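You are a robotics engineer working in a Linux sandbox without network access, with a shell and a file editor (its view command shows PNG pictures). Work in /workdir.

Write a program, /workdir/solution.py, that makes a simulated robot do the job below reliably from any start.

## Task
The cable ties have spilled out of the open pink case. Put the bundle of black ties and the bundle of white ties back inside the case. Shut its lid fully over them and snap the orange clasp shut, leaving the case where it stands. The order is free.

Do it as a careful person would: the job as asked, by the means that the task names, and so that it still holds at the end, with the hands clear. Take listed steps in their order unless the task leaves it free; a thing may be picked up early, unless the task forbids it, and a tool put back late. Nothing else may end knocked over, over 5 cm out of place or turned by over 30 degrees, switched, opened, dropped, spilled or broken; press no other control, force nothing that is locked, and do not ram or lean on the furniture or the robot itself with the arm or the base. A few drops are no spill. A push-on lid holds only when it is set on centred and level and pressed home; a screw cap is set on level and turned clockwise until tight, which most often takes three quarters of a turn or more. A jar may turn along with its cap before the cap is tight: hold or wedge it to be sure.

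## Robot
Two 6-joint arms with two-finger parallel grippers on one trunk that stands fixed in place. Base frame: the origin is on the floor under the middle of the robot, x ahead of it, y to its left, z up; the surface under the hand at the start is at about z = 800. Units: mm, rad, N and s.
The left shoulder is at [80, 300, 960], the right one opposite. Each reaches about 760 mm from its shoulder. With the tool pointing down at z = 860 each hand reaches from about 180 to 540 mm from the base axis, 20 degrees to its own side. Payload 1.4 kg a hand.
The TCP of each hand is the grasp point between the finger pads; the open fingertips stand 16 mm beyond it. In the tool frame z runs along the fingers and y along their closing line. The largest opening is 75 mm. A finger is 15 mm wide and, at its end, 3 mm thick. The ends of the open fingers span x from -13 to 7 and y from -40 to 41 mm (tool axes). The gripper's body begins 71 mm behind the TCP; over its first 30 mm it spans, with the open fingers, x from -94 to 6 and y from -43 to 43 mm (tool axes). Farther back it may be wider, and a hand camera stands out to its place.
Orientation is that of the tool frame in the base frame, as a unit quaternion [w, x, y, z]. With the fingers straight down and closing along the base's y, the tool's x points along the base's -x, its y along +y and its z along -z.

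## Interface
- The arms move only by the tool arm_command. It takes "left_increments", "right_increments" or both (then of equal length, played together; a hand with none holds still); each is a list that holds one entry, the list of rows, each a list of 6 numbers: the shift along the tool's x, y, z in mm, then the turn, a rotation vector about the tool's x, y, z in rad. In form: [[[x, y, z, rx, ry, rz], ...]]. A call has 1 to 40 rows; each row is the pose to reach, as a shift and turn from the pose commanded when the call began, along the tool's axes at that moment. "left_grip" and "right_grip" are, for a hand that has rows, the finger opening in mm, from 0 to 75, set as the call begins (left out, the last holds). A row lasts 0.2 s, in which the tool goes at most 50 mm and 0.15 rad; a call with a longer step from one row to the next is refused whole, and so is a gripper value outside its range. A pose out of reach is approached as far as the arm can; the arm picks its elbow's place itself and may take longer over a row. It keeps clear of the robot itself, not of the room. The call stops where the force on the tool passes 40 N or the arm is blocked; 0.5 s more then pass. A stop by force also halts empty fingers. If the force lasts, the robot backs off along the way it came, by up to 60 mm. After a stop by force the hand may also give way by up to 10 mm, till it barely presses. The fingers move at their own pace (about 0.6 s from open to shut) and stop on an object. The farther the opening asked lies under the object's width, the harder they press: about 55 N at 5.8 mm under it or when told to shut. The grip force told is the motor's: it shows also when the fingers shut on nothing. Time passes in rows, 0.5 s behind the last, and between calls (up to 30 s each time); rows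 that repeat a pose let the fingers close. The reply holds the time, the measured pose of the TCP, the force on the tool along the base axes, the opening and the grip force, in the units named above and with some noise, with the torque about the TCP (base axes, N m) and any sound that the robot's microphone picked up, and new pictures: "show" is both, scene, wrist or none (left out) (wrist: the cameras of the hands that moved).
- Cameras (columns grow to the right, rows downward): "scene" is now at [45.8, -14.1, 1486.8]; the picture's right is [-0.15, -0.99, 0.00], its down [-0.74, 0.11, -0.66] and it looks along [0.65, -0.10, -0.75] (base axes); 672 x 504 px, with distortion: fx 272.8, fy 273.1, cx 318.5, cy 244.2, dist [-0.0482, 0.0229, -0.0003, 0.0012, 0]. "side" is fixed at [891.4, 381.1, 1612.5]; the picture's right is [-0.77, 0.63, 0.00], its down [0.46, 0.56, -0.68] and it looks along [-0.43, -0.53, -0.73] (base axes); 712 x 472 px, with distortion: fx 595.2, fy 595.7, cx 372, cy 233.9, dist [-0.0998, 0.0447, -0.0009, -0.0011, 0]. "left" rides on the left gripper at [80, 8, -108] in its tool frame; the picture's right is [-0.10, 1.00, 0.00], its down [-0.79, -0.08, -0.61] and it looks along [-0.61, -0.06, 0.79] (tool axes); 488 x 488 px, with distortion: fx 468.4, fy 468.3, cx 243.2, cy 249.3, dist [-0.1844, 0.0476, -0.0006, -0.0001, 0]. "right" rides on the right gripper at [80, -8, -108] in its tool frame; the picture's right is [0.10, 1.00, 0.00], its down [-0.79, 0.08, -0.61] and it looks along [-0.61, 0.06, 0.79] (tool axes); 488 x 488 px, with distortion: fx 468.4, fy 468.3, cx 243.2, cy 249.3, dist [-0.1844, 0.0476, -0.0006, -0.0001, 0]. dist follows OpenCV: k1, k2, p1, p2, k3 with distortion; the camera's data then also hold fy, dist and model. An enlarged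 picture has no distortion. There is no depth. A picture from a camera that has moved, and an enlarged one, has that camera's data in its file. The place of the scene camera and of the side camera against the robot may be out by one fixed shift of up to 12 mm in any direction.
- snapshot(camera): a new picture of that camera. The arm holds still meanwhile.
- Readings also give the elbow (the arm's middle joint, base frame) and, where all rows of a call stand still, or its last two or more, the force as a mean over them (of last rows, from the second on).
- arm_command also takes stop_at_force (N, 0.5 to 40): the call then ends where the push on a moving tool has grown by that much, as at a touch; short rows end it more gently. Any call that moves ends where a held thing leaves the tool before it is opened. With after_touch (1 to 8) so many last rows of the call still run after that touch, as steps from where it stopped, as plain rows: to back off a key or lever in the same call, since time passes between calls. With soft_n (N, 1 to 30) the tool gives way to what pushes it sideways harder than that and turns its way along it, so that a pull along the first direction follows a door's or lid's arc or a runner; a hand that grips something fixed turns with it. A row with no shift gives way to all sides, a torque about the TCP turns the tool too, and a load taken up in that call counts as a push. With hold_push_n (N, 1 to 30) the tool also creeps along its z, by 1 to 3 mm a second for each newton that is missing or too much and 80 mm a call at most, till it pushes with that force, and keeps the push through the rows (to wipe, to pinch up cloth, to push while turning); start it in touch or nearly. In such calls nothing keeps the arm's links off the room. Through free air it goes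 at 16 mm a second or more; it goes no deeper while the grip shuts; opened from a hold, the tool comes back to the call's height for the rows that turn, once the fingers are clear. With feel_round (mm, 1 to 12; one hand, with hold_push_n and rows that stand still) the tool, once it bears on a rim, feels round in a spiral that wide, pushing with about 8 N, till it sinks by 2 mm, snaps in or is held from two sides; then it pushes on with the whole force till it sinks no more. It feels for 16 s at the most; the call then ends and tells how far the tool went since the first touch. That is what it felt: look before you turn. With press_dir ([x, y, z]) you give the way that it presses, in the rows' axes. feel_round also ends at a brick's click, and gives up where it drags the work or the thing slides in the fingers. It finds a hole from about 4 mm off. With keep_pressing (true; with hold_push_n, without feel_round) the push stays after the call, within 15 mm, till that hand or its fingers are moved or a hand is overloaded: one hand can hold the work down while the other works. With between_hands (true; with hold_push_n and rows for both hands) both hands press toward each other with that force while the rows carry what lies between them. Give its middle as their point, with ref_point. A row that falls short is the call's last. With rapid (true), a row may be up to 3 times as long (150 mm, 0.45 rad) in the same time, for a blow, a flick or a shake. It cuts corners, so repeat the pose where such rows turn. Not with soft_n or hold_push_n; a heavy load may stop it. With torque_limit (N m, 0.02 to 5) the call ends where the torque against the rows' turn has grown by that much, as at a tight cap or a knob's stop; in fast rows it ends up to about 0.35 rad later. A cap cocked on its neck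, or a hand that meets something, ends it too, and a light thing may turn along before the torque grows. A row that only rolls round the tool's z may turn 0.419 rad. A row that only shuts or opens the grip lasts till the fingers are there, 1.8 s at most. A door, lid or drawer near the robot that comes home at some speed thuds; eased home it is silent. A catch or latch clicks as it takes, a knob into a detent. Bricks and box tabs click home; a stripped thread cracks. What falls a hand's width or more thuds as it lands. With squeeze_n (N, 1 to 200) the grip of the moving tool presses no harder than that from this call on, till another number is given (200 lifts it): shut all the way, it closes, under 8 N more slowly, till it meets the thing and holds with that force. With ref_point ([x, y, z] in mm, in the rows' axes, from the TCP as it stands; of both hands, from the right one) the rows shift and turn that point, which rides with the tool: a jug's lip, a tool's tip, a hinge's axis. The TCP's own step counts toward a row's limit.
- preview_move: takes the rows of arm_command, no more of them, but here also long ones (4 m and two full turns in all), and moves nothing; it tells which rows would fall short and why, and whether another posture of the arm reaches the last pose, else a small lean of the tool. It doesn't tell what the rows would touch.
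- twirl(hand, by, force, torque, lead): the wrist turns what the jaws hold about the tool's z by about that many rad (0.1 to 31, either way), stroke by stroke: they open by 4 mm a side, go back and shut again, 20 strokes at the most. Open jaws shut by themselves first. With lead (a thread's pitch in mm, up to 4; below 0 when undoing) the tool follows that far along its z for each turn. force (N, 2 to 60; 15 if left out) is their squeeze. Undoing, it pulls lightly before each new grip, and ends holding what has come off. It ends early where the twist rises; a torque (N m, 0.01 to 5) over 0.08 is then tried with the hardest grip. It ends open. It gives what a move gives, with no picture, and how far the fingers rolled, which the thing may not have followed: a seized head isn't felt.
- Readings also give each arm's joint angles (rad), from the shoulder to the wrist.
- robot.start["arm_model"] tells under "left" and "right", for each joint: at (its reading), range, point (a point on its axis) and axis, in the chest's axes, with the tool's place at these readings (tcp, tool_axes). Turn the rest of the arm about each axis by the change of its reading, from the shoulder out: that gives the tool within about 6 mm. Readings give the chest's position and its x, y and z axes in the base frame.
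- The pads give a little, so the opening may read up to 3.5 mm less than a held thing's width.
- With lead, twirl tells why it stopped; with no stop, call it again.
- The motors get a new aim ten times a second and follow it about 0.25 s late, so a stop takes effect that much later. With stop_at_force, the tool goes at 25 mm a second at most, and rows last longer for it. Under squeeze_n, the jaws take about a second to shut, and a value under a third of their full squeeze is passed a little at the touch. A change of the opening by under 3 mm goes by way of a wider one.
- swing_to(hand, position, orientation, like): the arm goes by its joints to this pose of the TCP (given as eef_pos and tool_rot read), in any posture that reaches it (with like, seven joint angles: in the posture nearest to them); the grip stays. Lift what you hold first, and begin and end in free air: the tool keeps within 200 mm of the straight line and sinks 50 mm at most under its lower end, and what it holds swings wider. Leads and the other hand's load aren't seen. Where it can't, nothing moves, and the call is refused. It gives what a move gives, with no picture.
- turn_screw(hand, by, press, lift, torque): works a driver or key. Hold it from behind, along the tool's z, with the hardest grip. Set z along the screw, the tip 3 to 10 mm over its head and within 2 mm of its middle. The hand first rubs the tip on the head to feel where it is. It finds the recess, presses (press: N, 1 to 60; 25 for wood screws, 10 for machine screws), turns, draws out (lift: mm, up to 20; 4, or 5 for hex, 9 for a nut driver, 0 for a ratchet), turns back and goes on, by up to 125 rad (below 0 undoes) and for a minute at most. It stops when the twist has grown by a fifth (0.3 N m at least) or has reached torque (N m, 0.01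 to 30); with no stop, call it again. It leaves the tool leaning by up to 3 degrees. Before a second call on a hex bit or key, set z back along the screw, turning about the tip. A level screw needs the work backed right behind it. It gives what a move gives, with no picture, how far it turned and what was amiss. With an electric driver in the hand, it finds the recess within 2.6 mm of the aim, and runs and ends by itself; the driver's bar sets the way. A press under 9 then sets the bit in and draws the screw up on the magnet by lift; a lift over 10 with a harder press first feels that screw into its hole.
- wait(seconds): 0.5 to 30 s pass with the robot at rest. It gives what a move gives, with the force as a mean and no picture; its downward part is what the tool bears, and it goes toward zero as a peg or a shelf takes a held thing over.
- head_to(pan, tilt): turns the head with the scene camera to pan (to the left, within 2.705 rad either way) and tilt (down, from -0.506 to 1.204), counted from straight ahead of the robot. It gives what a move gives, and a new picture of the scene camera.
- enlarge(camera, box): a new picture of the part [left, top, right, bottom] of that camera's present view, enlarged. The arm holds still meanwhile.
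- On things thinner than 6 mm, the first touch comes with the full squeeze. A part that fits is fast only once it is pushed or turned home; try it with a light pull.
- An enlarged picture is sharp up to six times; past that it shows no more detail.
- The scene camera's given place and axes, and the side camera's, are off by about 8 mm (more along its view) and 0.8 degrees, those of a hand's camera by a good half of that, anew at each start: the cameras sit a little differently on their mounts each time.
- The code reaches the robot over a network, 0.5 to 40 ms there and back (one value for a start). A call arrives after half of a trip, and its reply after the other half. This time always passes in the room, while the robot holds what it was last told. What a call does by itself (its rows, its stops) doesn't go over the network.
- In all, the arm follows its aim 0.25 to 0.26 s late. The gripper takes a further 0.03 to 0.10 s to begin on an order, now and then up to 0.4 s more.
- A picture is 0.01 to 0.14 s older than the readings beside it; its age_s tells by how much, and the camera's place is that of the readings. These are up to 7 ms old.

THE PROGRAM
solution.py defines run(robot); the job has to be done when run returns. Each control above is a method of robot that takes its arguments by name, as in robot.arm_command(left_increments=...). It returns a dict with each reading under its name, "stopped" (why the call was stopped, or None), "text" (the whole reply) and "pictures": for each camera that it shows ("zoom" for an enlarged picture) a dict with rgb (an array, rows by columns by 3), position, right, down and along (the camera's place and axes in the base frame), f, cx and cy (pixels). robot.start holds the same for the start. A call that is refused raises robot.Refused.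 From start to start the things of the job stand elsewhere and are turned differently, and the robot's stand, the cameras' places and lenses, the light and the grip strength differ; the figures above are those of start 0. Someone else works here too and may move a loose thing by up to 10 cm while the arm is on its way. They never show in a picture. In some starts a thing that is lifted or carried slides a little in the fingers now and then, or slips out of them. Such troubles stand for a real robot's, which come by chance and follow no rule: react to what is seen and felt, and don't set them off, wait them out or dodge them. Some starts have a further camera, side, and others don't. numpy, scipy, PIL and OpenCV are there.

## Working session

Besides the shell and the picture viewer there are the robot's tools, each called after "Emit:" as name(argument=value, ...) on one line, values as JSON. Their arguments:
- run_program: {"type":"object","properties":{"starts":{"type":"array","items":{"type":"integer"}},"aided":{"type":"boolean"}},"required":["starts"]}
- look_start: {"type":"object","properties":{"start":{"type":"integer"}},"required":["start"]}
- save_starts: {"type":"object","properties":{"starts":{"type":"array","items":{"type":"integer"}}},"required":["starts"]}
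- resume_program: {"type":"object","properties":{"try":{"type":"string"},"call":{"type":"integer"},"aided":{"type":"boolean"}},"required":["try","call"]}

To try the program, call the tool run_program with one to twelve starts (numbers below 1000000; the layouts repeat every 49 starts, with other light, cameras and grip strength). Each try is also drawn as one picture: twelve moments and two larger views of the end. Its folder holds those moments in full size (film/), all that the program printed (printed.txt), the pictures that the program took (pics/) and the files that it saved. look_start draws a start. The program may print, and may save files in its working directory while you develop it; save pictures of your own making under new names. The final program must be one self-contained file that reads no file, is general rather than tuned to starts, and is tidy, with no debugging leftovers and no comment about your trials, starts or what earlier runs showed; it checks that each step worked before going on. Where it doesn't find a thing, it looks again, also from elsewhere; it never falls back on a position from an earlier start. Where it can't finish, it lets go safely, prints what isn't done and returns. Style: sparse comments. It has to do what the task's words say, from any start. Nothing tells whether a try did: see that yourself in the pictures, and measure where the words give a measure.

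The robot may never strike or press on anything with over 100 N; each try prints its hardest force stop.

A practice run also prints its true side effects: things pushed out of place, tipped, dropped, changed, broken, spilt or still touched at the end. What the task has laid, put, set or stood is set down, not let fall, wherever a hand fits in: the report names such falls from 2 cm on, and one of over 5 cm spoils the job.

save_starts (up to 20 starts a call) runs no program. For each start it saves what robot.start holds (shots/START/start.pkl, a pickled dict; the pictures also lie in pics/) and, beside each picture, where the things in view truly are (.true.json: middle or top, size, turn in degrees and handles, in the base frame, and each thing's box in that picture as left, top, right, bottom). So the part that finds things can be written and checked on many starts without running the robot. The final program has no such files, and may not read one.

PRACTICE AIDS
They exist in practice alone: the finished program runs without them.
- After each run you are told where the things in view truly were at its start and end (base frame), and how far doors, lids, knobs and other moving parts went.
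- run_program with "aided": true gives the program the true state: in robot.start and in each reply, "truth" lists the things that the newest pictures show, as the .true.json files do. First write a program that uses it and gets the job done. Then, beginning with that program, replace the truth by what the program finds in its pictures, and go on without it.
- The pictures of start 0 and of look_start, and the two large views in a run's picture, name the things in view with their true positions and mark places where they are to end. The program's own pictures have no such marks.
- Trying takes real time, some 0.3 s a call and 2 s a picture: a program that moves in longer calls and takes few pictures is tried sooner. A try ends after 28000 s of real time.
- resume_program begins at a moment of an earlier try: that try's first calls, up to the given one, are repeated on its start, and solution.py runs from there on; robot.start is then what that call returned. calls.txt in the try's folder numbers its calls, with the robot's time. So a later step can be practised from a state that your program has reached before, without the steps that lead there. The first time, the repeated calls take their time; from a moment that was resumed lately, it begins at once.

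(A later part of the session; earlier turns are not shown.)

```bash
cd /workdir && cat task.py
```

```text
import copy
import numpy as np
from plan import *
from arm import *

COLOURS = ('black', 'white')
PARKED = np.array([-0.6, -0.3, 1.7, 1.3, np.pi / 2, 0])
CUBE = block((-1, 1), (-1, 1), (-1, 1))


class Stuck(Exception):
    pass


def bundle_solid(b):
    return b.p + block((-75, 75), (-16, 16), (-6, 6)) @ b.R.T


class Job:
    def __init__(self, robot):
        self.robot = robot
        self.arms = [Arm(robot, 'right'), Arm(robot, 'left')]
        self.world, self.sight, self.refuted = World(None, None), None, [np.zeros(3)]

    def travel(self, arm, p, R, grip=None):
        for other in self.arms:
            if other is not arm and self.world.other is None:
                self.park(other)
        q, room = arm.model.inverse(p, R)
        arm.trim = np.zeros(6)
        return room > -0.1 and arm.follow(plan_way(self.world, arm, q, max(arm.gap, grip or 0)), grip=grip)

    def approach(self, arm, above, p, R, grip=None, check=None):
        """Comes to p by way of a pose in free air, and stops once on the way to take out the arm's miss."""
        if not self.travel(arm, above, R, grip) or check and not check(arm):
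            return False
        for spot, pace, tries in ((p + 12 * unit(above - p), 12, 3), (p, 4, 1)):
            if not arm.line(spot, R, pace=pace):
                return False
            arm.settle(tries)
        return True

    def park(self, arm):
        if np.abs(arm.aim - PARKED).max() > 0.01:
            arm.follow(plan_way(self.world, arm, PARKED, arm.gap) if self.world.room else [PARKED])

    def cheapest(self, plan, *args):
        """The arm whose plan costs least; one that has not been used yet has to be clearly better."""
        best = None
        for arm in sorted(self.arms, key=lambda a: -a.looks):
            if best is None or best[2] > 9:
                x, cost = plan(self.world, arm, *args)
                if best is None or cost + 4 < best[2]:
                    best = arm, x, cost
        log(plan.__name__, best[0].side, best[1] if plan is not plan_look else '', round(best[2], 1))
        return best

    def choose(self, plan, *args):
        """Like cheapest, but planned with an arm that has been calibrated."""
        while (best := self.cheapest(plan, *args))[0].looks < 2:
            self.calibrate(best[0])
        return best

    def survey(self):
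        """With both arms out of the way, finds the case, the bundles and the obstacles in the head camera."""
        for arm in self.arms:
            self.park(arm)
        for pan in (-0.05, 0.3, -0.4):
            wide = View(self.robot.head_to(pan=pan, tilt=0.95)['pictures']['scene'])
            corners = wide.pixels(block((230, 860), (-340, 330), (TABLE,)) @ turn(2, pan + 0.05).T)
            box = np.r_[np.maximum(corners.min(0), 0), np.minimum(corners.max(0), wide.size - 1)].astype(int)
            raw = View(self.robot.enlarge(camera='scene', box=box.tolist())['pictures']['zoom'])
            known = self.sight is not None and pan == -0.05
            fit = self.find_case(raw.moved(*self.sight) if known else raw, (0, 0) if known else (0.012, 9))
            if fit:
                break
        else:
            raise Stuck('the case was not found')
        sight = fit.view.R @ raw.R.T, fit.view.p - raw.p
        self.sight = self.sight or sight
        world, view, wide = self.world, fit.view, wide.moved(*sight)
        world.case = fit.case

        def allowed(spots):
            unchecked = np.linalg.norm(spots[..., None, :] - self.refuted, axis=-1).min(-1) > 40
            return (spots[..., 0] > 230) & unchecked & ~fit.case.covers(spots)

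        for colour in COLOURS:
            b = find_bundle(view, fit.case, colour, np.array([540.0, 0.0]), 330, allowed)
            log('survey', colour, b.p, round(b.score, 2))
            world.bundles.pop(colour, None)
            if b.score > (0.65 if colour in world.packed else 0.55):
                world.note(colour, b)
        wide.hide(world.case.pink() + world.case.orange() + [bundle_solid(b) for b in world.bundles.values()], 7)
        world.room = Room(wide)

    def find_case(self, view, camera):
        last = self.world.case
        if last:
            fit = Fit(view, last, camera, (20, 0.1, 0.15, 0.3), (15, 5, 1.2))
            if fit.good and fit.share > 0.75:
                return fit
        lids = [Case.LID_OPEN] + ([0.0, 0.9] if last else [])
        fits = [Fit(view, guess, camera, (30, 0.3, 0.2, 0.3), (15, 5, 1.2)) for guess in guess_cases(view, lids)[:3]]
        return max((f for f in fits if f.good), key=lambda f: f.length * f.share, default=None)

    def picture(self, arm):
        """The hand camera's view as read, and as the arm's model places it with the hand's own parts left out."""
        arm.rest()
        raw = View(self.robot.snapshot(camera=arm.side)['pictures'][arm.side])
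        if arm.looks < 2:
            arm.learn_mount(raw)
        view = arm.placed(raw, arm.errors)
        balls, radii = arm_balls(arm, arm.q, arm.gap, arm.held)
        solids = np.split((balls[:FINGERS, None] + CUBE * radii[:FINGERS, None, None] * 0.6).reshape(-1, 3), 2)
        if arm.held is not None:
            solids.append((balls[-len(arm.held):, None] + 8 * CUBE).reshape(-1, 3))
        view.hide(solids, 5)
        raw.hidden = view.hidden
        return raw, view

    def look_at_case(self, arm, points, hint=None, distance=270, slack=8):
        """Finds the case anew with the hand's camera, which also calibrates that arm. Gives the fit, or None."""
        pose, _ = plan_look(self.world, arm, self.world.case.world(points), hint, distance, 0 if arm.looks else 25)
        if not self.travel(arm, *pose, grip=OPEN if arm.held is None else None):
            return None
        raw, view = self.picture(arm)
        fit = Fit(view, self.world.case, (0.06, 15), (0, 0, 0.1, 0.3))
        case = arm.learn_case(raw, fit, slack) if fit.good else None
        log('look case', fit.length, round(fit.share, 2), case and (case.p - self.world.case.p).round(1), np.degrees([fit.case.lid, fit.case.clasp]).round(1), 'gaze', view.R[2, 2].round(2))
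        if case is None:
            return None
        self.world.case, fit.view = case, arm.placed(raw, arm.errors)
        return fit

    def case_in_place(self, arm):
        view = self.picture(arm)[1]
        inside = view.covered(self.world.case.pink())
        wrong = (view.blue & inside | view.pink & ~inside)[~view.hidden].sum()
        log('in place', (wrong / (view.blue | view.pink)[~view.hidden].sum()).round(3))
        return wrong < 0.15 * (view.blue | view.pink)[~view.hidden].sum()

    def calibrate(self, arm):
        for roll in (0, 0.9, -0.9, 0.4):
            if arm.looks < 2:
                hint = aimed(arm, self.world.case.p, 0.4, 0, roll)
                if not self.look_at_case(arm, block((-70, 70), (-30, 30), (45,)), hint, 310, 1.5):
                    self.survey()
        if arm.looks < 2:
            raise Stuck('the hand camera does not find the case')

    def look_for(self, arm, colour, points, hint=None, distance=250):
        pose, _ = plan_look(self.world, arm, points, hint, distance)
        if not self.travel(arm, *pose, grip=OPEN):
            return None
        view = self.picture(arm)[1]
        case = self.world.case
        if not case.covers(points).any():
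            view.hide(case.pink())
        b = find_bundle(view, case, colour, points.mean(0), 120)
        log('look for', colour, (b.p - points.mean(0)).round(1), round(b.score, 2))
        return b if b.score > 0.55 else None

    def confirm(self, arm, colour, hint):
        """Looks at the bundle from near by; True if it lies about where it was thought to."""
        old = self.world.bundles[colour]
        new = self.look_for(arm, colour, old.points(), hint)
        if new is None:
            self.refuted.append(self.world.bundles.pop(colour).p)
            return False
        if new.R[:, 0] @ old.R[:, 0] < 0:
            new = Bundle(new.p, new.yaw + np.pi, -new.pitch)
        self.world.note(colour, new)
        return colour in self.world.bundles and np.linalg.norm(new.p - old.p) < 25 and apart(new.R, old.R) < 0.2

    def look_inside(self):
        """Notes which bundles lie in the case, or partly in it."""
        world, points, seen = self.world, block((-65, 0, 65), (-35, 35), (12,)), []
        for _ in range(2):
            arm = self.choose(plan_look, world.case.world(points), None, 290)[0]
            fit = self.look_at_case(arm, points, None, 290)
            if fit:
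                for colour in COLOURS:
                    b = find_bundle(fit.view, world.case, colour, world.case.p, 100, world.case.covers)
                    log('inside', colour, world.case.local(b.p).round(1), round(np.degrees(wrap(2 * (b.yaw - world.case.yaw))) / 2), round(b.score, 2), SPY[0].bundle(colour))
                    if b.score > 0.3:
                        world.note(colour, b)
                        seen.append(world.case.local(b.p))
                # One bundle may hide the other.
                world.packed = {c: b for c, b in world.packed.items() if any(np.linalg.norm(b.p - p) < 35 for p in seen)}
                return
            self.survey()

    def seek(self, colour):
        world = self.world
        self.survey()
        if not world.knows(colour):
            self.look_inside()
        around = world.case.world([(0, 150, 6), (0, -130, 6), (190, 0, 6), (-170, 0, 6)])
        for spot in [*around, *self.refuted[1:], *block((620, 400), (0, 200, -150), (TABLE + 6,))]:
            if world.knows(colour):
                return
            points = spot + block((-40, 40), (-40, 40), (0,))
            arm, _, cost = self.cheapest(plan_look, points, None, 320)
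            if cost < 60:
                self.calibrate(arm)
                found = self.look_for(arm, colour, points, None, 320)
                if found:
                    world.note(colour, found)
        if not world.knows(colour):
            raise Stuck(f'the {colour} bundle was not found')

    def draw_nearer(self, colour, now):
        """Drags the bundle along the table if that makes it clearly easier to carry. False if it would not."""
        arm, x, cost = self.choose(plan_drag, colour)
        _, R, middles, yaws, _ = drag(arm, self.world.bundles[colour], x)
        after = copy.copy(self.world)
        after.bundles = {**after.bundles, colour: Bundle(middles[-1], yaws[-1])}
        later = min(plan_carry(after, a, colour)[1] for a in self.arms)
        log('after drag', after.bundles[colour].p, later)
        if cost > 60 or later > 0.7 * now - 4:
            return False
        if self.confirm(arm, colour, R):
            p, R = drag(arm, self.world.bundles[colour], x)[:2]
            if self.travel(arm, p[0], R, grip=0) and arm.line(p[1], R, pace=10):
                arm.settle()
                arm.follow(arm.model.inverse(p[2:], R)[0], pace=8)
            arm.lift()
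            self.survey()
        return True

    def pick(self, arm, colour, x):
        """Grips the bundle and lifts it. Gives its middle and axes in the tool."""
        p, R, middle, axes = grasp(self.world.bundles.pop(colour), x)
        above = p + 60 * backward(R)
        if self.approach(arm, above, p, R, PICK_GAP):
            arm.grip(0)
            log('gripped', arm.gap, (arm.pose()[0] - p).round(1))
            arm.held, arm.source = middle + BUNDLE_POINTS @ axes.T, (above, p, R)
            arm.line(above, R, pace=20)
        else:
            arm.lift()
        return middle, axes

    def release(self, arm):
        p, R = arm.pose(arm.aim)
        arm.held = None
        arm.grip(max(DROP_GAP, arm.gap + 12))
        arm.follow(arm.model.inverse(np.array([p - 14 * R[:, 2], p - 14 * R[:, 2] + 50 * UP]), R)[0], pace=15)

    def put_back(self, arm):
        if arm.holds():
            self.approach(arm, *arm.source)
            self.release(arm)

    def carry(self, arm, colour, x):
        world = self.world
        x = plan_carry(world, arm, colour, x)[0]
        middle, axes = self.pick(arm, colour, x[:5])
        for _ in range(3):
            if arm.holds() and not self.look_at_case(arm, block((-70, 70), (-30, 30), (45,)), lay(world.case, middle, axes, x[5:])[1]):
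                self.survey()
            if arm.holds():
                y, cost = search(LAYS, lambda y: lay_cost(world, arm, colour, middle, axes, y), 600, 10, x[5:])
                log('lay', y, cost, SPY[0].in_hand(arm, colour, middle, axes))
                p, R = lay(world.case, middle, axes, y)
                if cost < 40 and self.approach(arm, p + 55 * UP, p, R, check=self.case_in_place) and arm.holds():
                    log('release', arm.gap, (arm.pose()[0] - p).round(1), SPY[0].in_hand(arm, colour, middle, axes))
                    self.release(arm)
                    return self.look_inside()
                arm.lift()
        self.put_back(arm)

    def stow(self, colour):
        world = self.world
        for _ in range(10):
            if not world.knows(colour):
                self.seek(colour)
            if colour in world.packed:
                return
            arm, x, cost = self.choose(plan_carry, colour)
            if cost > 22 and self.draw_nearer(colour, cost):
                continue
            if cost > 55:
                raise Stuck(f'the {colour} bundle is out of reach')
            if self.confirm(arm, colour, grasp(world.bundles[colour], x[:5])[1]):
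                self.carry(arm, colour, x)
        raise Stuck(f'the {colour} bundle is not in the case')

    def stow_all(self):
        for _ in range(3):
            for colour in COLOURS:
                self.stow(colour)
            self.survey()
            if len(self.world.packed) == len(COLOURS):
                return
        raise Stuck('the bundles do not stay in the case')

    def shut_lid(self):
        world = self.world
        for _ in range(4):
            arm, x, _ = self.choose(plan_lid)
            p, R, _ = lid_sweep(arm, world.case, x)
            if self.travel(arm, p[0], R[0], grip=0):
                q = arm.model.inverse(p, R)[0]
                if arm.follow(q[1:2], pace=15) and arm.follow(q[2:-1], pace=7) and arm.follow(q[-1:], pace=3):
                    arm.line(p[-1] - 4 * UP, pace=2)
                    world.case.lid = 0.0
                arm.lift()
            self.survey()
            log('lid', np.degrees(world.case.lid), SPY[0].state())
            if world.case.lid < 0.04:
                return
        raise Stuck('the lid is not shut')

    def press_on_lid(self, arm, y):
        p, R = hold(arm, self.world.case, y)
        return (self.approach(arm, p[0], p[1] + 3 * UP, R, 0)
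                and any(arm.press(depth) and arm.miss()[2] < -13 for depth in (19, 7)))

    def slide(self, goal):
        world = self.world
        for _ in range(3):
            shift = goal - world.case.p
            log('slide', shift.round(1), SPY[0].state())
            if abs(shift @ world.case.R[:, 0]) < 9:
                break
            arm, x, cost = self.choose(plan_shove, shift)
            if cost > 45:
                break
            p, R, gained, _ = shove(arm, world.case, shift, x)
            if self.approach(arm, p[0], p[1], R, 0) and arm.follow(arm.model.inverse(p[2:], R)[0], pace=5):
                world.case = world.case.changed([*gained[:2], 0, 0, 0])
            arm.line(arm.pose()[0] + 40 * backward(R))
            self.survey()

    def clasp_shut(self, arm, hint):
        """Looks at the clasp from near by, and from other sides if it is hidden."""
        case = self.world.case
        points = np.r_[block((50,), (-35, 35), (50,)), block((104,), (-14, 14), (52,)), [case.local(case.on_clasp(CLASP_END))]]
        for roll, distance in ((0, 220), (0.8, 280), (-0.8, 280)):
            fit = self.look_at_case(arm, points, turn(2, roll) @ hint, distance)
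            log('clasp', fit and np.degrees(fit.cov[10, 10] ** 0.5).round(2), np.degrees(self.world.case.clasp), SPY[0].state())
            if fit and fit.cov[10, 10] < 0.1 ** 2:
                return fit.case.clasp < 0.06
        return False

    def work_clasp(self):
        """One hand holds the case down while the other draws the clasp up."""
        world = self.world
        while True:
            cost, worker, holder, y = plan_clasp(world, self.arms)
            log('share', round(cost), worker.side, y)
            new = [arm for arm in (worker, holder) if arm and arm.looks < 2]
            if not new:
                break
            for arm in new:
                self.calibrate(arm)
        R = hook(worker, world.case, plan_hook(world, worker)[0])[1]
        if holder:
            if not self.press_on_lid(holder, y):
                holder.lift()
                return
            world.other = swept(holder, holder.q, 0)
        before = []
        while not self.clasp_shut(worker, R[0]):
            before.append(world.case.clasp)
            if len(before) > 4 or len(before) > 2 and before[-3] - before[-1] < 0.1:
                break
            x, cost = plan_hook(world, worker)
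            p, R, _, over = hook(worker, world.case, x)
            log('hook', x, round(cost), over)
            if self.approach(worker, p[0], p[1], R[0], 0) and worker.follow(worker.model.inverse(p[2:], R)[0], pace=3):
                world.case.clasp = 0.0
            worker.line(worker.pose()[0] + 40 * backward(R[0]))
        self.park(worker)
        world.other = None
        if holder:
            holder.lift()

    def shut_clasp(self):
        """Where no arm reaches round the clasp, the case is drawn nearer for it and put back afterwards."""
        world, moved = self.world, False
        home = world.case.p
        for distances in ((0, 25, 45), (0, 25, 45), (25,), (0,)):
            shift = plan_shift(world, self.arms, distances)
            if shift.any():
                moved = True
                self.slide(world.case.p + shift)
            self.work_clasp()
            self.survey()
            log('clasp in survey', np.degrees(world.case.clasp), SPY[0].state())
            if world.case.clasp < 0.06:
                break
        if moved:
            self.slide(home)
        if world.case.clasp > 0.06 or world.case.lid > 0.04:
            raise Stuck('the clasp is not shut over the lid')

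    def begin(self):
        for arm in self.arms:
            arm.lift(170)
        self.survey()

    def let_go(self):
        for arm in self.arms:
            self.put_back(arm)
            if np.abs(arm.aim - PARKED).max() > 0.01:
                arm.lift()


def main(robot):
    job = Job(robot)
    steps = {'finding the things': job.begin, 'putting the bundles in': job.stow_all,
             'shutting the lid': job.shut_lid, 'shutting the clasp': job.shut_clasp}
    try:
        for name in list(steps):
            steps[name]()
            del steps[name]
    except (Stuck, robot.Refused) as reason:
        print(f'Stopped: {reason}. Not done: {", ".join(steps)}.')
        job.let_go()
```

```bash
cd /workdir && cat kin.py arm.py world.py
```

```text
import copy
import numpy as np
from scipy.spatial.transform import Rotation as Rot

TABLE = 800.0
UP = np.array([0.0, 0.0, 1.0])
DOWN_TOOL = np.diag([-1.0, 1.0, -1.0])
JOINTS = [0, 1, 3, 4, 5, 6]


def rot(v):
    return Rot.from_rotvec(np.reshape(v, (-1, 3))).as_matrix().reshape(*np.shape(v), 3)


def turn(axis, angle):
    return rot(np.multiply.outer(angle, np.eye(3)[axis]))


def rotvec(R):
    return Rot.from_matrix(R).as_rotvec()


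def unit(v):
    v = np.asarray(v, float)
    return v / np.maximum(np.linalg.norm(v, axis=-1, keepdims=True), 1e-9)


def wrap(a):
    return (a + np.pi) % (2 * np.pi) - np.pi


def dot(a, b):
    return (a * b).sum(-1)


class Kinematics:
    """Closed-form kinematics of one arm, with its lengths taken from the robot's own model."""

    def __init__(self, start, side):
        m = start['arm_model'][side]
        pts = np.array(m['point'], float)[JOINTS] + start['chest position']
        axes = unit(np.array(m['axis'], float)[JOINTS])
        at = np.array(m['at'])[JOINTS]
        self.low, self.high = np.array(m['range'])[JOINTS].T
        self.sign = np.sign(axes[0, 2])
        self.base = np.r_[pts[0, :2], pts[1, 2]]
        self.shoulder = np.linalg.norm(pts[1, :2] - pts[0, :2])
        self.upper, self.fore = np.linalg.norm(np.diff(pts[1:4], axis=0), axis=1)
        wrist = pts[5] + axes[5] * dot(pts[4] - pts[5], axes[5])
        self.link = np.linalg.norm(wrist - pts[3])
        self.wrist = np.array(m['tool_axes']) @ (wrist - m['tcp'] - start['chest position'])
        self.bend = at[2] - np.arccos(dot(unit(pts[2] - pts[1]), unit(pts[3] - pts[2])))
        self.offset = np.zeros(6)

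    def adjusted(self, x):
        other = copy.copy(self)
        other.offset, other.upper, other.fore, other.base = x[:6], self.upper + x[6], self.fore + x[7], self.base + x[8:11]
        return other

    def forward(self, q):
        """TCP, tool axes, and the elbow, forearm end and wrist points."""
        q = q + self.offset
        az = self.sign * q[..., 0]
        out = np.stack([np.cos(az), np.sin(az), 0 * az], -1)
        n = np.cross(UP, out)

        def way(pitch):
            return out * np.sin(pitch)[..., None] + UP * np.cos(pitch)[..., None]

        elbow = self.base + self.shoulder * out + self.upper * way(q[..., 1])
        end = elbow + self.fore * way(q[..., 1] + q[..., 2] - self.bend)
        link = way(q[..., 1] + q[..., 2] + q[..., 3])
        wrist = end + self.link * link
        swing = (self.sign * (q[..., 4] - np.pi / 2))[..., None]
        roll = (self.sign * q[..., 5])[..., None]
        z = link * np.cos(swing) - n * np.sin(swing)
        x0 = np.cross(n, link)
        x = x0 * np.cos(roll) + np.cross(z, x0) * np.sin(roll)
        R = np.stack([x, np.cross(z, x), z], -1)
        return wrist - R @ self.wrist, R, np.stack([elbow, end, wrist], -2)

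    def inverse(self, p, R):
        """Joint angles, and the room (rad) left to the nearest limit; below 0 is out of reach."""
        w = p + R @ self.wrist - self.base
        az = np.arctan2(w[..., 1], w[..., 0])
        out = np.stack([np.cos(az), np.sin(az), 0 * az], -1)
        n = np.cross(UP, out)
        x, z = np.broadcast_to(R[..., 0], w.shape), np.broadcast_to(R[..., 2], w.shape)
        side = np.clip(dot(z, n), -1, 1)
        link = unit(z - n * side[..., None])
        x0 = np.cross(n, link)
        roll = np.arctan2(dot(x, np.cross(z, x0)), dot(x, x0))
        end = w - self.link * link
        r, h = dot(end, out) - self.shoulder, end[..., 2]
        c = (r * r + h * h - self.upper ** 2 - self.fore ** 2) / (2 * self.upper * self.fore)
        elbow = np.arccos(np.clip(c, -1, 1))
        q2 = np.arctan2(r, h) - np.arctan2(self.fore * np.sin(elbow), self.upper + self.fore * np.cos(elbow))
        q3 = elbow + self.bend
        q4 = wrap(np.arctan2(dot(link, out), link[..., 2]) - q2 - q3)
        q = np.stack([self.sign * az, q2, q3, q4, np.pi / 2 - self.sign * np.arcsin(side), self.sign * roll], -1)
        q = q - self.offset
        room = np.minimum(q - self.low, self.high - q).min(-1) - 0.05
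        return q, np.minimum(room, np.where(c < 1, elbow - max(self.offset[2], 0), 1 - c) - 0.33)
import numpy as np
from vision import *


def between(a, b, shift, turn):
    """Poses on the straight way from pose a to pose b, without a."""
    d, w = b[0] - a[0], rotvec(a[1].T @ b[1])
    n = int(np.ceil(max(1, np.linalg.norm(d) / shift, np.linalg.norm(w) / turn)))
    t = np.arange(1, n + 1)[:, None] / n
    return a[0] + t * d, a[1] @ rot(t * w)


class Arm:
    """One arm. Its model takes joint readings to poses over the table; its camera keeps that model calibrated."""
    PLAY = np.radians([0.18, 0.62, 0.45, 0.33, 0.22, 0.26])
    GIVE = np.array([1, 1, 1, 2.5, 5, 5])
    # Joint offsets, two link lengths, the shoulder's place, the camera's turn and shift on its mount.
    SPREAD = np.r_[np.radians([1.5, 1.5, 1.5, 3.5, 1.5, 3]), 4, 4, 15, 15, 3, [0.005] * 3, [4] * 3]
    DRIFT = np.r_[np.radians([0, 0.05, 0.05, 0.15, 0.1, 0.1]), 0, 0, 0.3, 0.3, 0.8, [0] * 6]

    def __init__(self, robot, side):
        self.robot, self.side = robot, side
        self.model = self.nominal = Kinematics(robot.start, side)
        self.errors, self.cov, self.looks = np.zeros(17), np.diag(self.SPREAD ** 2), 0
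        self.take(robot.start)
        self.restart()
        self.held = self.source = None

    def take(self, reply):
        self.reply = reply
        self.q = np.array(reply[self.side + '_joint angles'])[JOINTS]
        self.read = self.nominal.forward(self.q)[:2]
        self.gap = reply[self.side + '_finger_gap']

    def restart(self):
        self.aim, self.sent, self.lead, self.trim = self.q, self.q, np.zeros(6), np.zeros(6)

    def pose(self, q=None):
        return self.model.forward(self.q if q is None else q)[:2]

    def steps(self, a, b, shift, turn):
        """Joint vectors from a to b, without a, between which the tool moves no more than shift and turn."""
        p, R, _ = self.nominal.forward(np.linspace(a, b, 9))
        shifts = np.linalg.norm(np.diff(p, axis=0), axis=1) / shift
        turns = np.linalg.norm(rotvec(R[:-1].swapaxes(1, 2) @ R[1:]), axis=1) / turn
        return np.linspace(a, b, 1 + int(np.ceil(8 * max(*shifts, *turns, 0.01))))[1:]

    def send(self, qs, grip=None, **options):
        """Plays joint vectors as rows. False where the arm was stopped on the way."""
        qs = np.concatenate([self.steps(a, b, 47, 0.14) for a, b in zip([self.sent, *qs], qs)])
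        for part in np.split(qs, range(40, len(qs), 40)):
            (p0, R0, _), (p, R, _) = self.nominal.forward(self.sent), self.nominal.forward(part)
            call = dict(options, **{self.side + '_increments': [np.c_[(p - p0) @ R0, rotvec(R0.T @ R)].tolist()]})
            if grip is not None:
                call[self.side + '_grip'] = grip
            self.take(self.robot.arm_command(**call))
            self.sent = part[-1]
            if self.reply['stopped'] or any('out of reach' in key for key in self.reply):
                self.restart()
                return False
        return True

    def follow(self, path, pace=34, **options):
        """Goes through joint vectors, each joint sent a little ahead to make up for its friction."""
        rows = []
        for q in path:
            for step in self.steps(self.aim, q, pace, min(pace / 200, 0.11)):
                self.lead = np.clip(self.lead + np.clip(2.3 * (step - self.aim), -self.PLAY, self.PLAY), -self.PLAY, self.PLAY)
                self.aim = step
                rows.append(step + self.lead + self.trim)
        return self.send(rows, **options)

    def line(self, p, R=None, **options):
        here = self.pose(self.aim)
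        q, room = self.model.inverse(*between(here, (p, here[1] if R is None else R), 36, 0.11))
        return room.min() > -0.1 and self.follow(q, **options)

    def miss(self):
        return self.pose(self.aim)[0] - self.pose()[0]

    def jacobian(self):
        return (self.pose(self.q + 1e-3 * np.eye(6))[0] - self.pose()[0]) / 1e-3

    def press(self, depth):
        """Aims that much lower in the way that the joints give, so that the push goes straight down."""
        J = self.jacobian()
        give = self.GIVE * J[:, 2]
        return self.follow([self.aim - depth * give / (give @ J[:, 2])], pace=3)

    def correct(self, gain):
        """Trims the next commands by the smallest joint changes that would cancel the TCP's present miss."""
        J = self.jacobian()
        change = gain * J @ np.linalg.solve(J.T @ J + 900 * np.eye(3), np.clip(self.miss(), -7, 7))
        self.trim = np.clip(self.trim + change, -0.02, 0.02)
        self.lead = np.clip(self.lead + 1.5 * change, -self.PLAY, self.PLAY)

    def settle(self, tries=3):
        for _ in range(tries):
            if np.linalg.norm(self.miss()) > 1.8:
                self.correct(0.6)
                self.follow([self.aim])

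    def lift(self, height=50):
        """Raises the hand; at the edge of its reach it also draws it in."""
        p, R = self.pose()
        inward = unit((self.model.base - p) * [1, 1, 0])
        for draw in (0, 0.2, 0.5, 1):
            goal = p + height * (UP + draw * inward)
            if self.model.inverse(goal, R)[1] > -0.1:
                return self.line(goal, R, pace=25)
        return False

    def rest(self):
        """The hand goes on swinging in the joints' play after the motors have stopped."""
        self.take(self.robot.wait(seconds=1))

    def holds(self):
        if self.held is not None and self.reply['stopped']:
            self.rest()
        if self.gap < 4:
            self.held = None
        return self.held is not None

    def grip(self, gap):
        self.follow([self.aim] * 2, grip=gap)

    def placed(self, view, errors):
        """The hand camera's view, moved to where the model says the camera is."""
        p, R, _ = self.nominal.adjusted(errors).forward(self.q)
        place = p + R @ (self.read[1].T @ (view.p - self.read[0]) + errors[14:])
        return view.moved(R @ rot(errors[11:14]) @ self.read[1].T, place - view.p)

    def update(self, residual, slack=()):
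        """Kalman step on the model's errors and on further offsets with spread slack. Gives a surprise score,
        those offsets, and a function that adopts the result."""
        root = np.linalg.cholesky(self.cov + np.diag(self.DRIFT ** 2))
        u, cov = solve(lambda u: residual(self.errors + root @ u[:17], u[17:] * slack), np.ones(17 + len(slack)))
        errors = self.errors + root @ u[:17]

        def adopt():
            self.errors, self.cov, self.model = errors, root @ cov[:17, :17] @ root.T, self.nominal.adjusted(errors)

        return dot(u, u) + (residual(errors, u[17:] * slack) ** 2).sum(), u[17:] * slack, adopt

    def learn_mount(self, view):
        seen = fingertips(view, *self.read, self.gap) if self.gap > 60 else None
        if seen is not None:
            tips = (FINGER_RIM[2] + [0, self.gap / 2, 0]) * [[1, -1, 1], [1, 1, 1]]

            def residual(errors, _):
                (p, R, _), camera = self.nominal.adjusted(errors).forward(self.q), self.placed(view, errors)
                c = (p + tips @ R.T - camera.p) @ camera.R
                return ((c[:, :2] / c[:, 2:] - seen) * view.K[0, 0]).ravel() / 1.5

            surprise, _, adopt = self.update(residual)
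            if surprise < 20:
                adopt()

    def learn_case(self, view, fit, slack):
        """Matches the model to a fit of the case in this hand's picture; gives the case where it then stands."""
        white = np.linalg.inv(np.linalg.cholesky(fit.cov[:6, :6] * 6))

        def residual(errors, x):
            camera, case = self.placed(view, errors), fit.case.changed(np.r_[x, 0, 0])
            return white @ np.r_[rotvec(fit.case.R @ case.R.T @ camera.R @ fit.view.R.T),
                                 fit.case.world(case.local(camera.p)) - fit.view.p]

        for spread in (slack, 60):
            surprise, x, adopt = self.update(residual, np.array([1, 1, 0.005]) * spread)
            if surprise < 40:
                adopt()
                self.looks += 1
                return fit.case.changed(np.r_[x, 0, 0])
        return None
import copy
import cv2
import numpy as np
from scipy import ndimage
from scipy.spatial.distance import cdist
from vision import *

# Balls (x, y, z, radius) in tool axes; a finger's y counts outward from its pad.
FINGER_BALLS = np.array([(x, r, z, r) for z, r, xs in (
    (14.5, 1.5, (-2, 6)), (7, 2.5, (-8, -1, 5)), (-3, 3.5, (-16, -6, 4)), (-15, 4.5, (-25, -11, 3)),
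    (-30, 6, (-38, -18, 2)), (-48, 8, (-58, -30, 0)), (-63, 9, (-85, -58, -30, -2))) for x in xs])
BODY_BALLS = np.array([(x, y, -86, 17) for x in (-80, -44, -8) for y in (-28, 0, 28)]
                      + [(-44, 0, z, 34) for z in (-115, -140, -166)] + [(20, 0, -112, 9), (50, 0, -112, 9)])
FINGERS = 2 * len(FINGER_BALLS)
COARSE = np.r_[0:FINGERS:5, FINGERS:FINGERS + len(BODY_BALLS) + 6]


def hand_balls(side, gap):
    fingers = [(FINGER_BALLS + [0, gap / 2, 0, 0]) * [1, s, 1, 1] for s in (-1, 1)]
    return np.concatenate([*fingers, BODY_BALLS, [(85, 8 if side == 'left' else -8, -113, 16)]])


def arm_balls(arm, q, gap, held=None):
    """Middles and radii of balls that cover the hand, the arm's links and what is held, with a margin."""
    p, R, joints = arm.model.forward(q)
    hand = hand_balls(arm.side, gap)
    links = np.array([(0, 0.5, 0.5), (0, 1, 0), (0.25, 0.75, 0), (0.5, 0.5, 0), (1, 0, 0)]) @ joints
    middles = [p[..., None, :] + hand[:, :3] @ R.swapaxes(-1, -2), links]
    radii = [hand[:, 3] + 0.04 * (16 - hand[:, 2]), [48] * 5]
    if held is not None:
        middles.append(p[..., None, :] + held @ R.swapaxes(-1, -2))
        radii.append([4] * held.shape[-2])
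    return np.concatenate(middles, -2), np.concatenate(radii)


def swept(arm, qs, gap):
    balls, radii = arm_balls(arm, np.atleast_2d(qs), gap)
    return balls[:, COARSE].reshape(-1, 3), np.tile(radii[COARSE], len(balls))


def box_distance(v, low, high):
    d = np.maximum(np.subtract(low, v), v - high)
    return np.sqrt((np.maximum(d, 0) ** 2).sum(-1)) + np.minimum(d.max(-1), 0)


def disc(radius):
    return cv2.getStructuringElement(cv2.MORPH_ELLIPSE, (2 * radius + 1,) * 2)


class Room:
    """Distances to whatever else stands on the table, bounded by its outline in a picture from above."""
    CELL, CORNER, SHAPE = 7.0, np.array([140.0, -700.0, TABLE]), (120, 200, 56)

    def __init__(self, view):
        ground = self.CORNER + self.CELL * np.moveaxis(np.indices((*self.SHAPE[:2], 1)), 0, -1)[:, :, 0]
        levels = self.CELL * np.arange(self.SHAPE[2])

        def below(mask, z=0):
            return (sample(mask, view.pixels(ground + z * UP)) > 0.5).astype(np.uint8)

        def opened(mask, radius):
            return cv2.morphologyEx(mask, cv2.MORPH_OPEN, disc(radius))

        blue = opened(below(view.blue), 2)
        table = np.maximum.accumulate(cv2.fillConvexPoly(blue, cv2.convexHull(cv2.findNonZero(blue)), 1), axis=0)
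        taken = below(~view.blue & ~view.hidden) & cv2.dilate(cv2.erode(table, disc(1)), np.ones((1, 61), np.uint8))
        pale = cv2.morphologyEx(below(~view.blue & ~view.warm & (view.light > 1.2)), cv2.MORPH_CLOSE, disc(2))
        solid = opened(taken & ~cv2.dilate(opened(pale, 4), disc(3)), 1)
        # The foot of a large thing lies in shadow and mirrors the table's blue.
        dim = ~view.blue | (view.light < 0.55)
        foot = cv2.dilate(solid & cv2.dilate(opened(solid, 8), disc(12)), disc(4))
        solid |= foot & below(dim & ~view.hidden, levels[2])
        for ring in cv2.findContours(solid, cv2.RETR_EXTERNAL, cv2.CHAIN_APPROX_SIMPLE)[0]:
            solid |= cv2.fillConvexPoly(np.zeros_like(solid), cv2.convexHull(ring), 1) & below(view.hidden)
        depth = self.CELL * cv2.distanceTransform(solid, cv2.DIST_L2, 5)
        cap = np.minimum(5 * cv2.dilate(depth, disc(6)), 165 + np.maximum(depth - 60, 0))
        self.height = 12.0 * taken
        columns = view.pixels(ground[solid > 0][:, None] + levels[:, None] * UP)
        hull = (sample(cv2.morphologyEx(dim.astype(np.uint8), cv2.MORPH_CLOSE, disc(3)), columns) > 0.5) | (levels < 14)
        self.height[solid > 0] = np.minimum(cap[solid > 0], self.CELL * np.logical_and.accumulate(hull, 1).sum(1))
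        self.build(depth)

    def build(self, depth):
        levels = self.CELL * np.arange(self.SHAPE[2])
        empty = levels >= self.height[..., None]
        self.field = self.CELL * (ndimage.distance_transform_edt(empty) - 0.5)
        self.field[~empty] = -np.minimum(depth[..., None], self.height[..., None] - levels)[~empty]

    def distance(self, v):
        return ndimage.map_coordinates(self.field, np.moveaxis((v - self.CORNER) / self.CELL, -1, 0), order=1, mode='nearest')


def case_distances(case, v, lid=None, clasp=None):
    """Distances from the case's body, its lid and its clasp; the angles may be arrays."""
    v = case.local(v)
    body = np.maximum(box_distance(v, (-95, -55, 0), (95, 55, 36)), -box_distance(v, (-92, -52, -99), (92, 52, 999)))

    def undo(centre, i, angle):
        d, c, s = v - centre, np.cos(angle), np.sin(angle)
        turned = d.copy()
        turned[..., i], turned[..., 2] = c * d[..., i] - s * d[..., 2], s * d[..., i] + c * d[..., 2]
        return turned + centre

    on_lid = undo(Case.HINGE, 1, case.lid if lid is None else lid)
    on_clasp = undo(Case.PIVOT, 0, case.clasp if clasp is None else clasp)
    return (body, np.min([box_distance(on_lid, b.min(0), b.max(0)) for b in Case.LID], 0),
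            np.min([box_distance(on_clasp, b.min(0), b.max(0)) for b in Case.CLASP[2:]], 0))


class World:
    """bundles: the loose ones; packed: those in the case, in its frame; other: the arm that stands in the way."""

    def __init__(self, room, case):
        self.room, self.case, self.bundles, self.packed, self.other = room, case, {}, {}, None

    def knows(self, colour):
        return colour in self.bundles or colour in self.packed

    def note(self, colour, bundle):
        self.bundles.pop(colour, None)
        self.packed.pop(colour, None)
        if self.case.covers(bundle.p) and bundle.p[2] < TABLE + 12:
            self.packed[colour] = Bundle(self.case.local(bundle.p), bundle.yaw - self.case.yaw)
        else:
            self.bundles[colour] = bundle

    def beside(self, arm, p, R):
        """This world with that arm standing in it at all those poses."""
        world = copy.copy(self)
        world.other = swept(arm, arm.model.inverse(p, R)[0], 0)
        return world

    def clearance(self, v):
        return np.min([self.room.distance(v), *case_distances(self.case, v)], 0)

    def from_other(self, v):
        middles, sizes = self.other
        return (cdist(v.reshape(-1, 3), middles) - sizes).min(1).reshape(v.shape[:-1])

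    def crowding(self, arm, q, gap, held=None, touch='', skip=None, **angles):
        """By how many mm the arm comes too near anything. held: points that ride with the tool; touch: the parts of
        the case that the fingers may meet; skip: the bundle that does not count."""
        held = arm.held if held is None else held
        balls, radii = arm_balls(arm, q, gap, held)
        finger = np.arange(len(radii)) < FINGERS
        carried = np.arange(len(radii)) >= len(radii) - (0 if held is None else held.shape[-2])
        near = np.minimum(self.room.distance(balls), balls[..., 2] - TABLE + 12 * (finger | carried))
        for name, d in zip(('body', 'lid', 'clasp'), case_distances(self.case, balls, **angles)):
            near = np.minimum(near, d + 12 * finger * (name in touch))
        packed = {colour: Bundle(self.case.world(b.p), b.yaw + self.case.yaw) for colour, b in self.packed.items()}
        for colour, b in {**self.bundles, **packed}.items():
            if colour != skip:
                near = np.minimum(near, box_distance((balls - b.p) @ b.R, (-70, -13, -6), (70, 13, 6)) + 4 - 6 * carried)
        if self.other is not None:
            near[..., COARSE] = np.minimum(near[..., COARSE], self.from_other(balls[..., COARSE, :]) - 26)
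        return (radii - near).max(-1)

    def shortfall(self, arm, p, R, gap, **options):
        """For each path of poses, the worst lack of clearance or reach in mm; below zero there is room to spare."""
        q, room = arm.model.inverse(p, R)
        lack = -200 * room.min(-1)
        near = lack < 60
        options = {k: v[near] if isinstance(v, np.ndarray) and len(v) == len(near) else v for k, v in options.items()}
        lack[~near] += 60
        lack[near] = np.maximum(lack[near], 0) + np.maximum(self.crowding(arm, q[near], gap, **options).max(-1), np.minimum(lack[near], 0))
        return lack


def strain(lack):
    return 0.4 * np.maximum(lack + 8, 0) + 3 * np.maximum(lack, 0)
```

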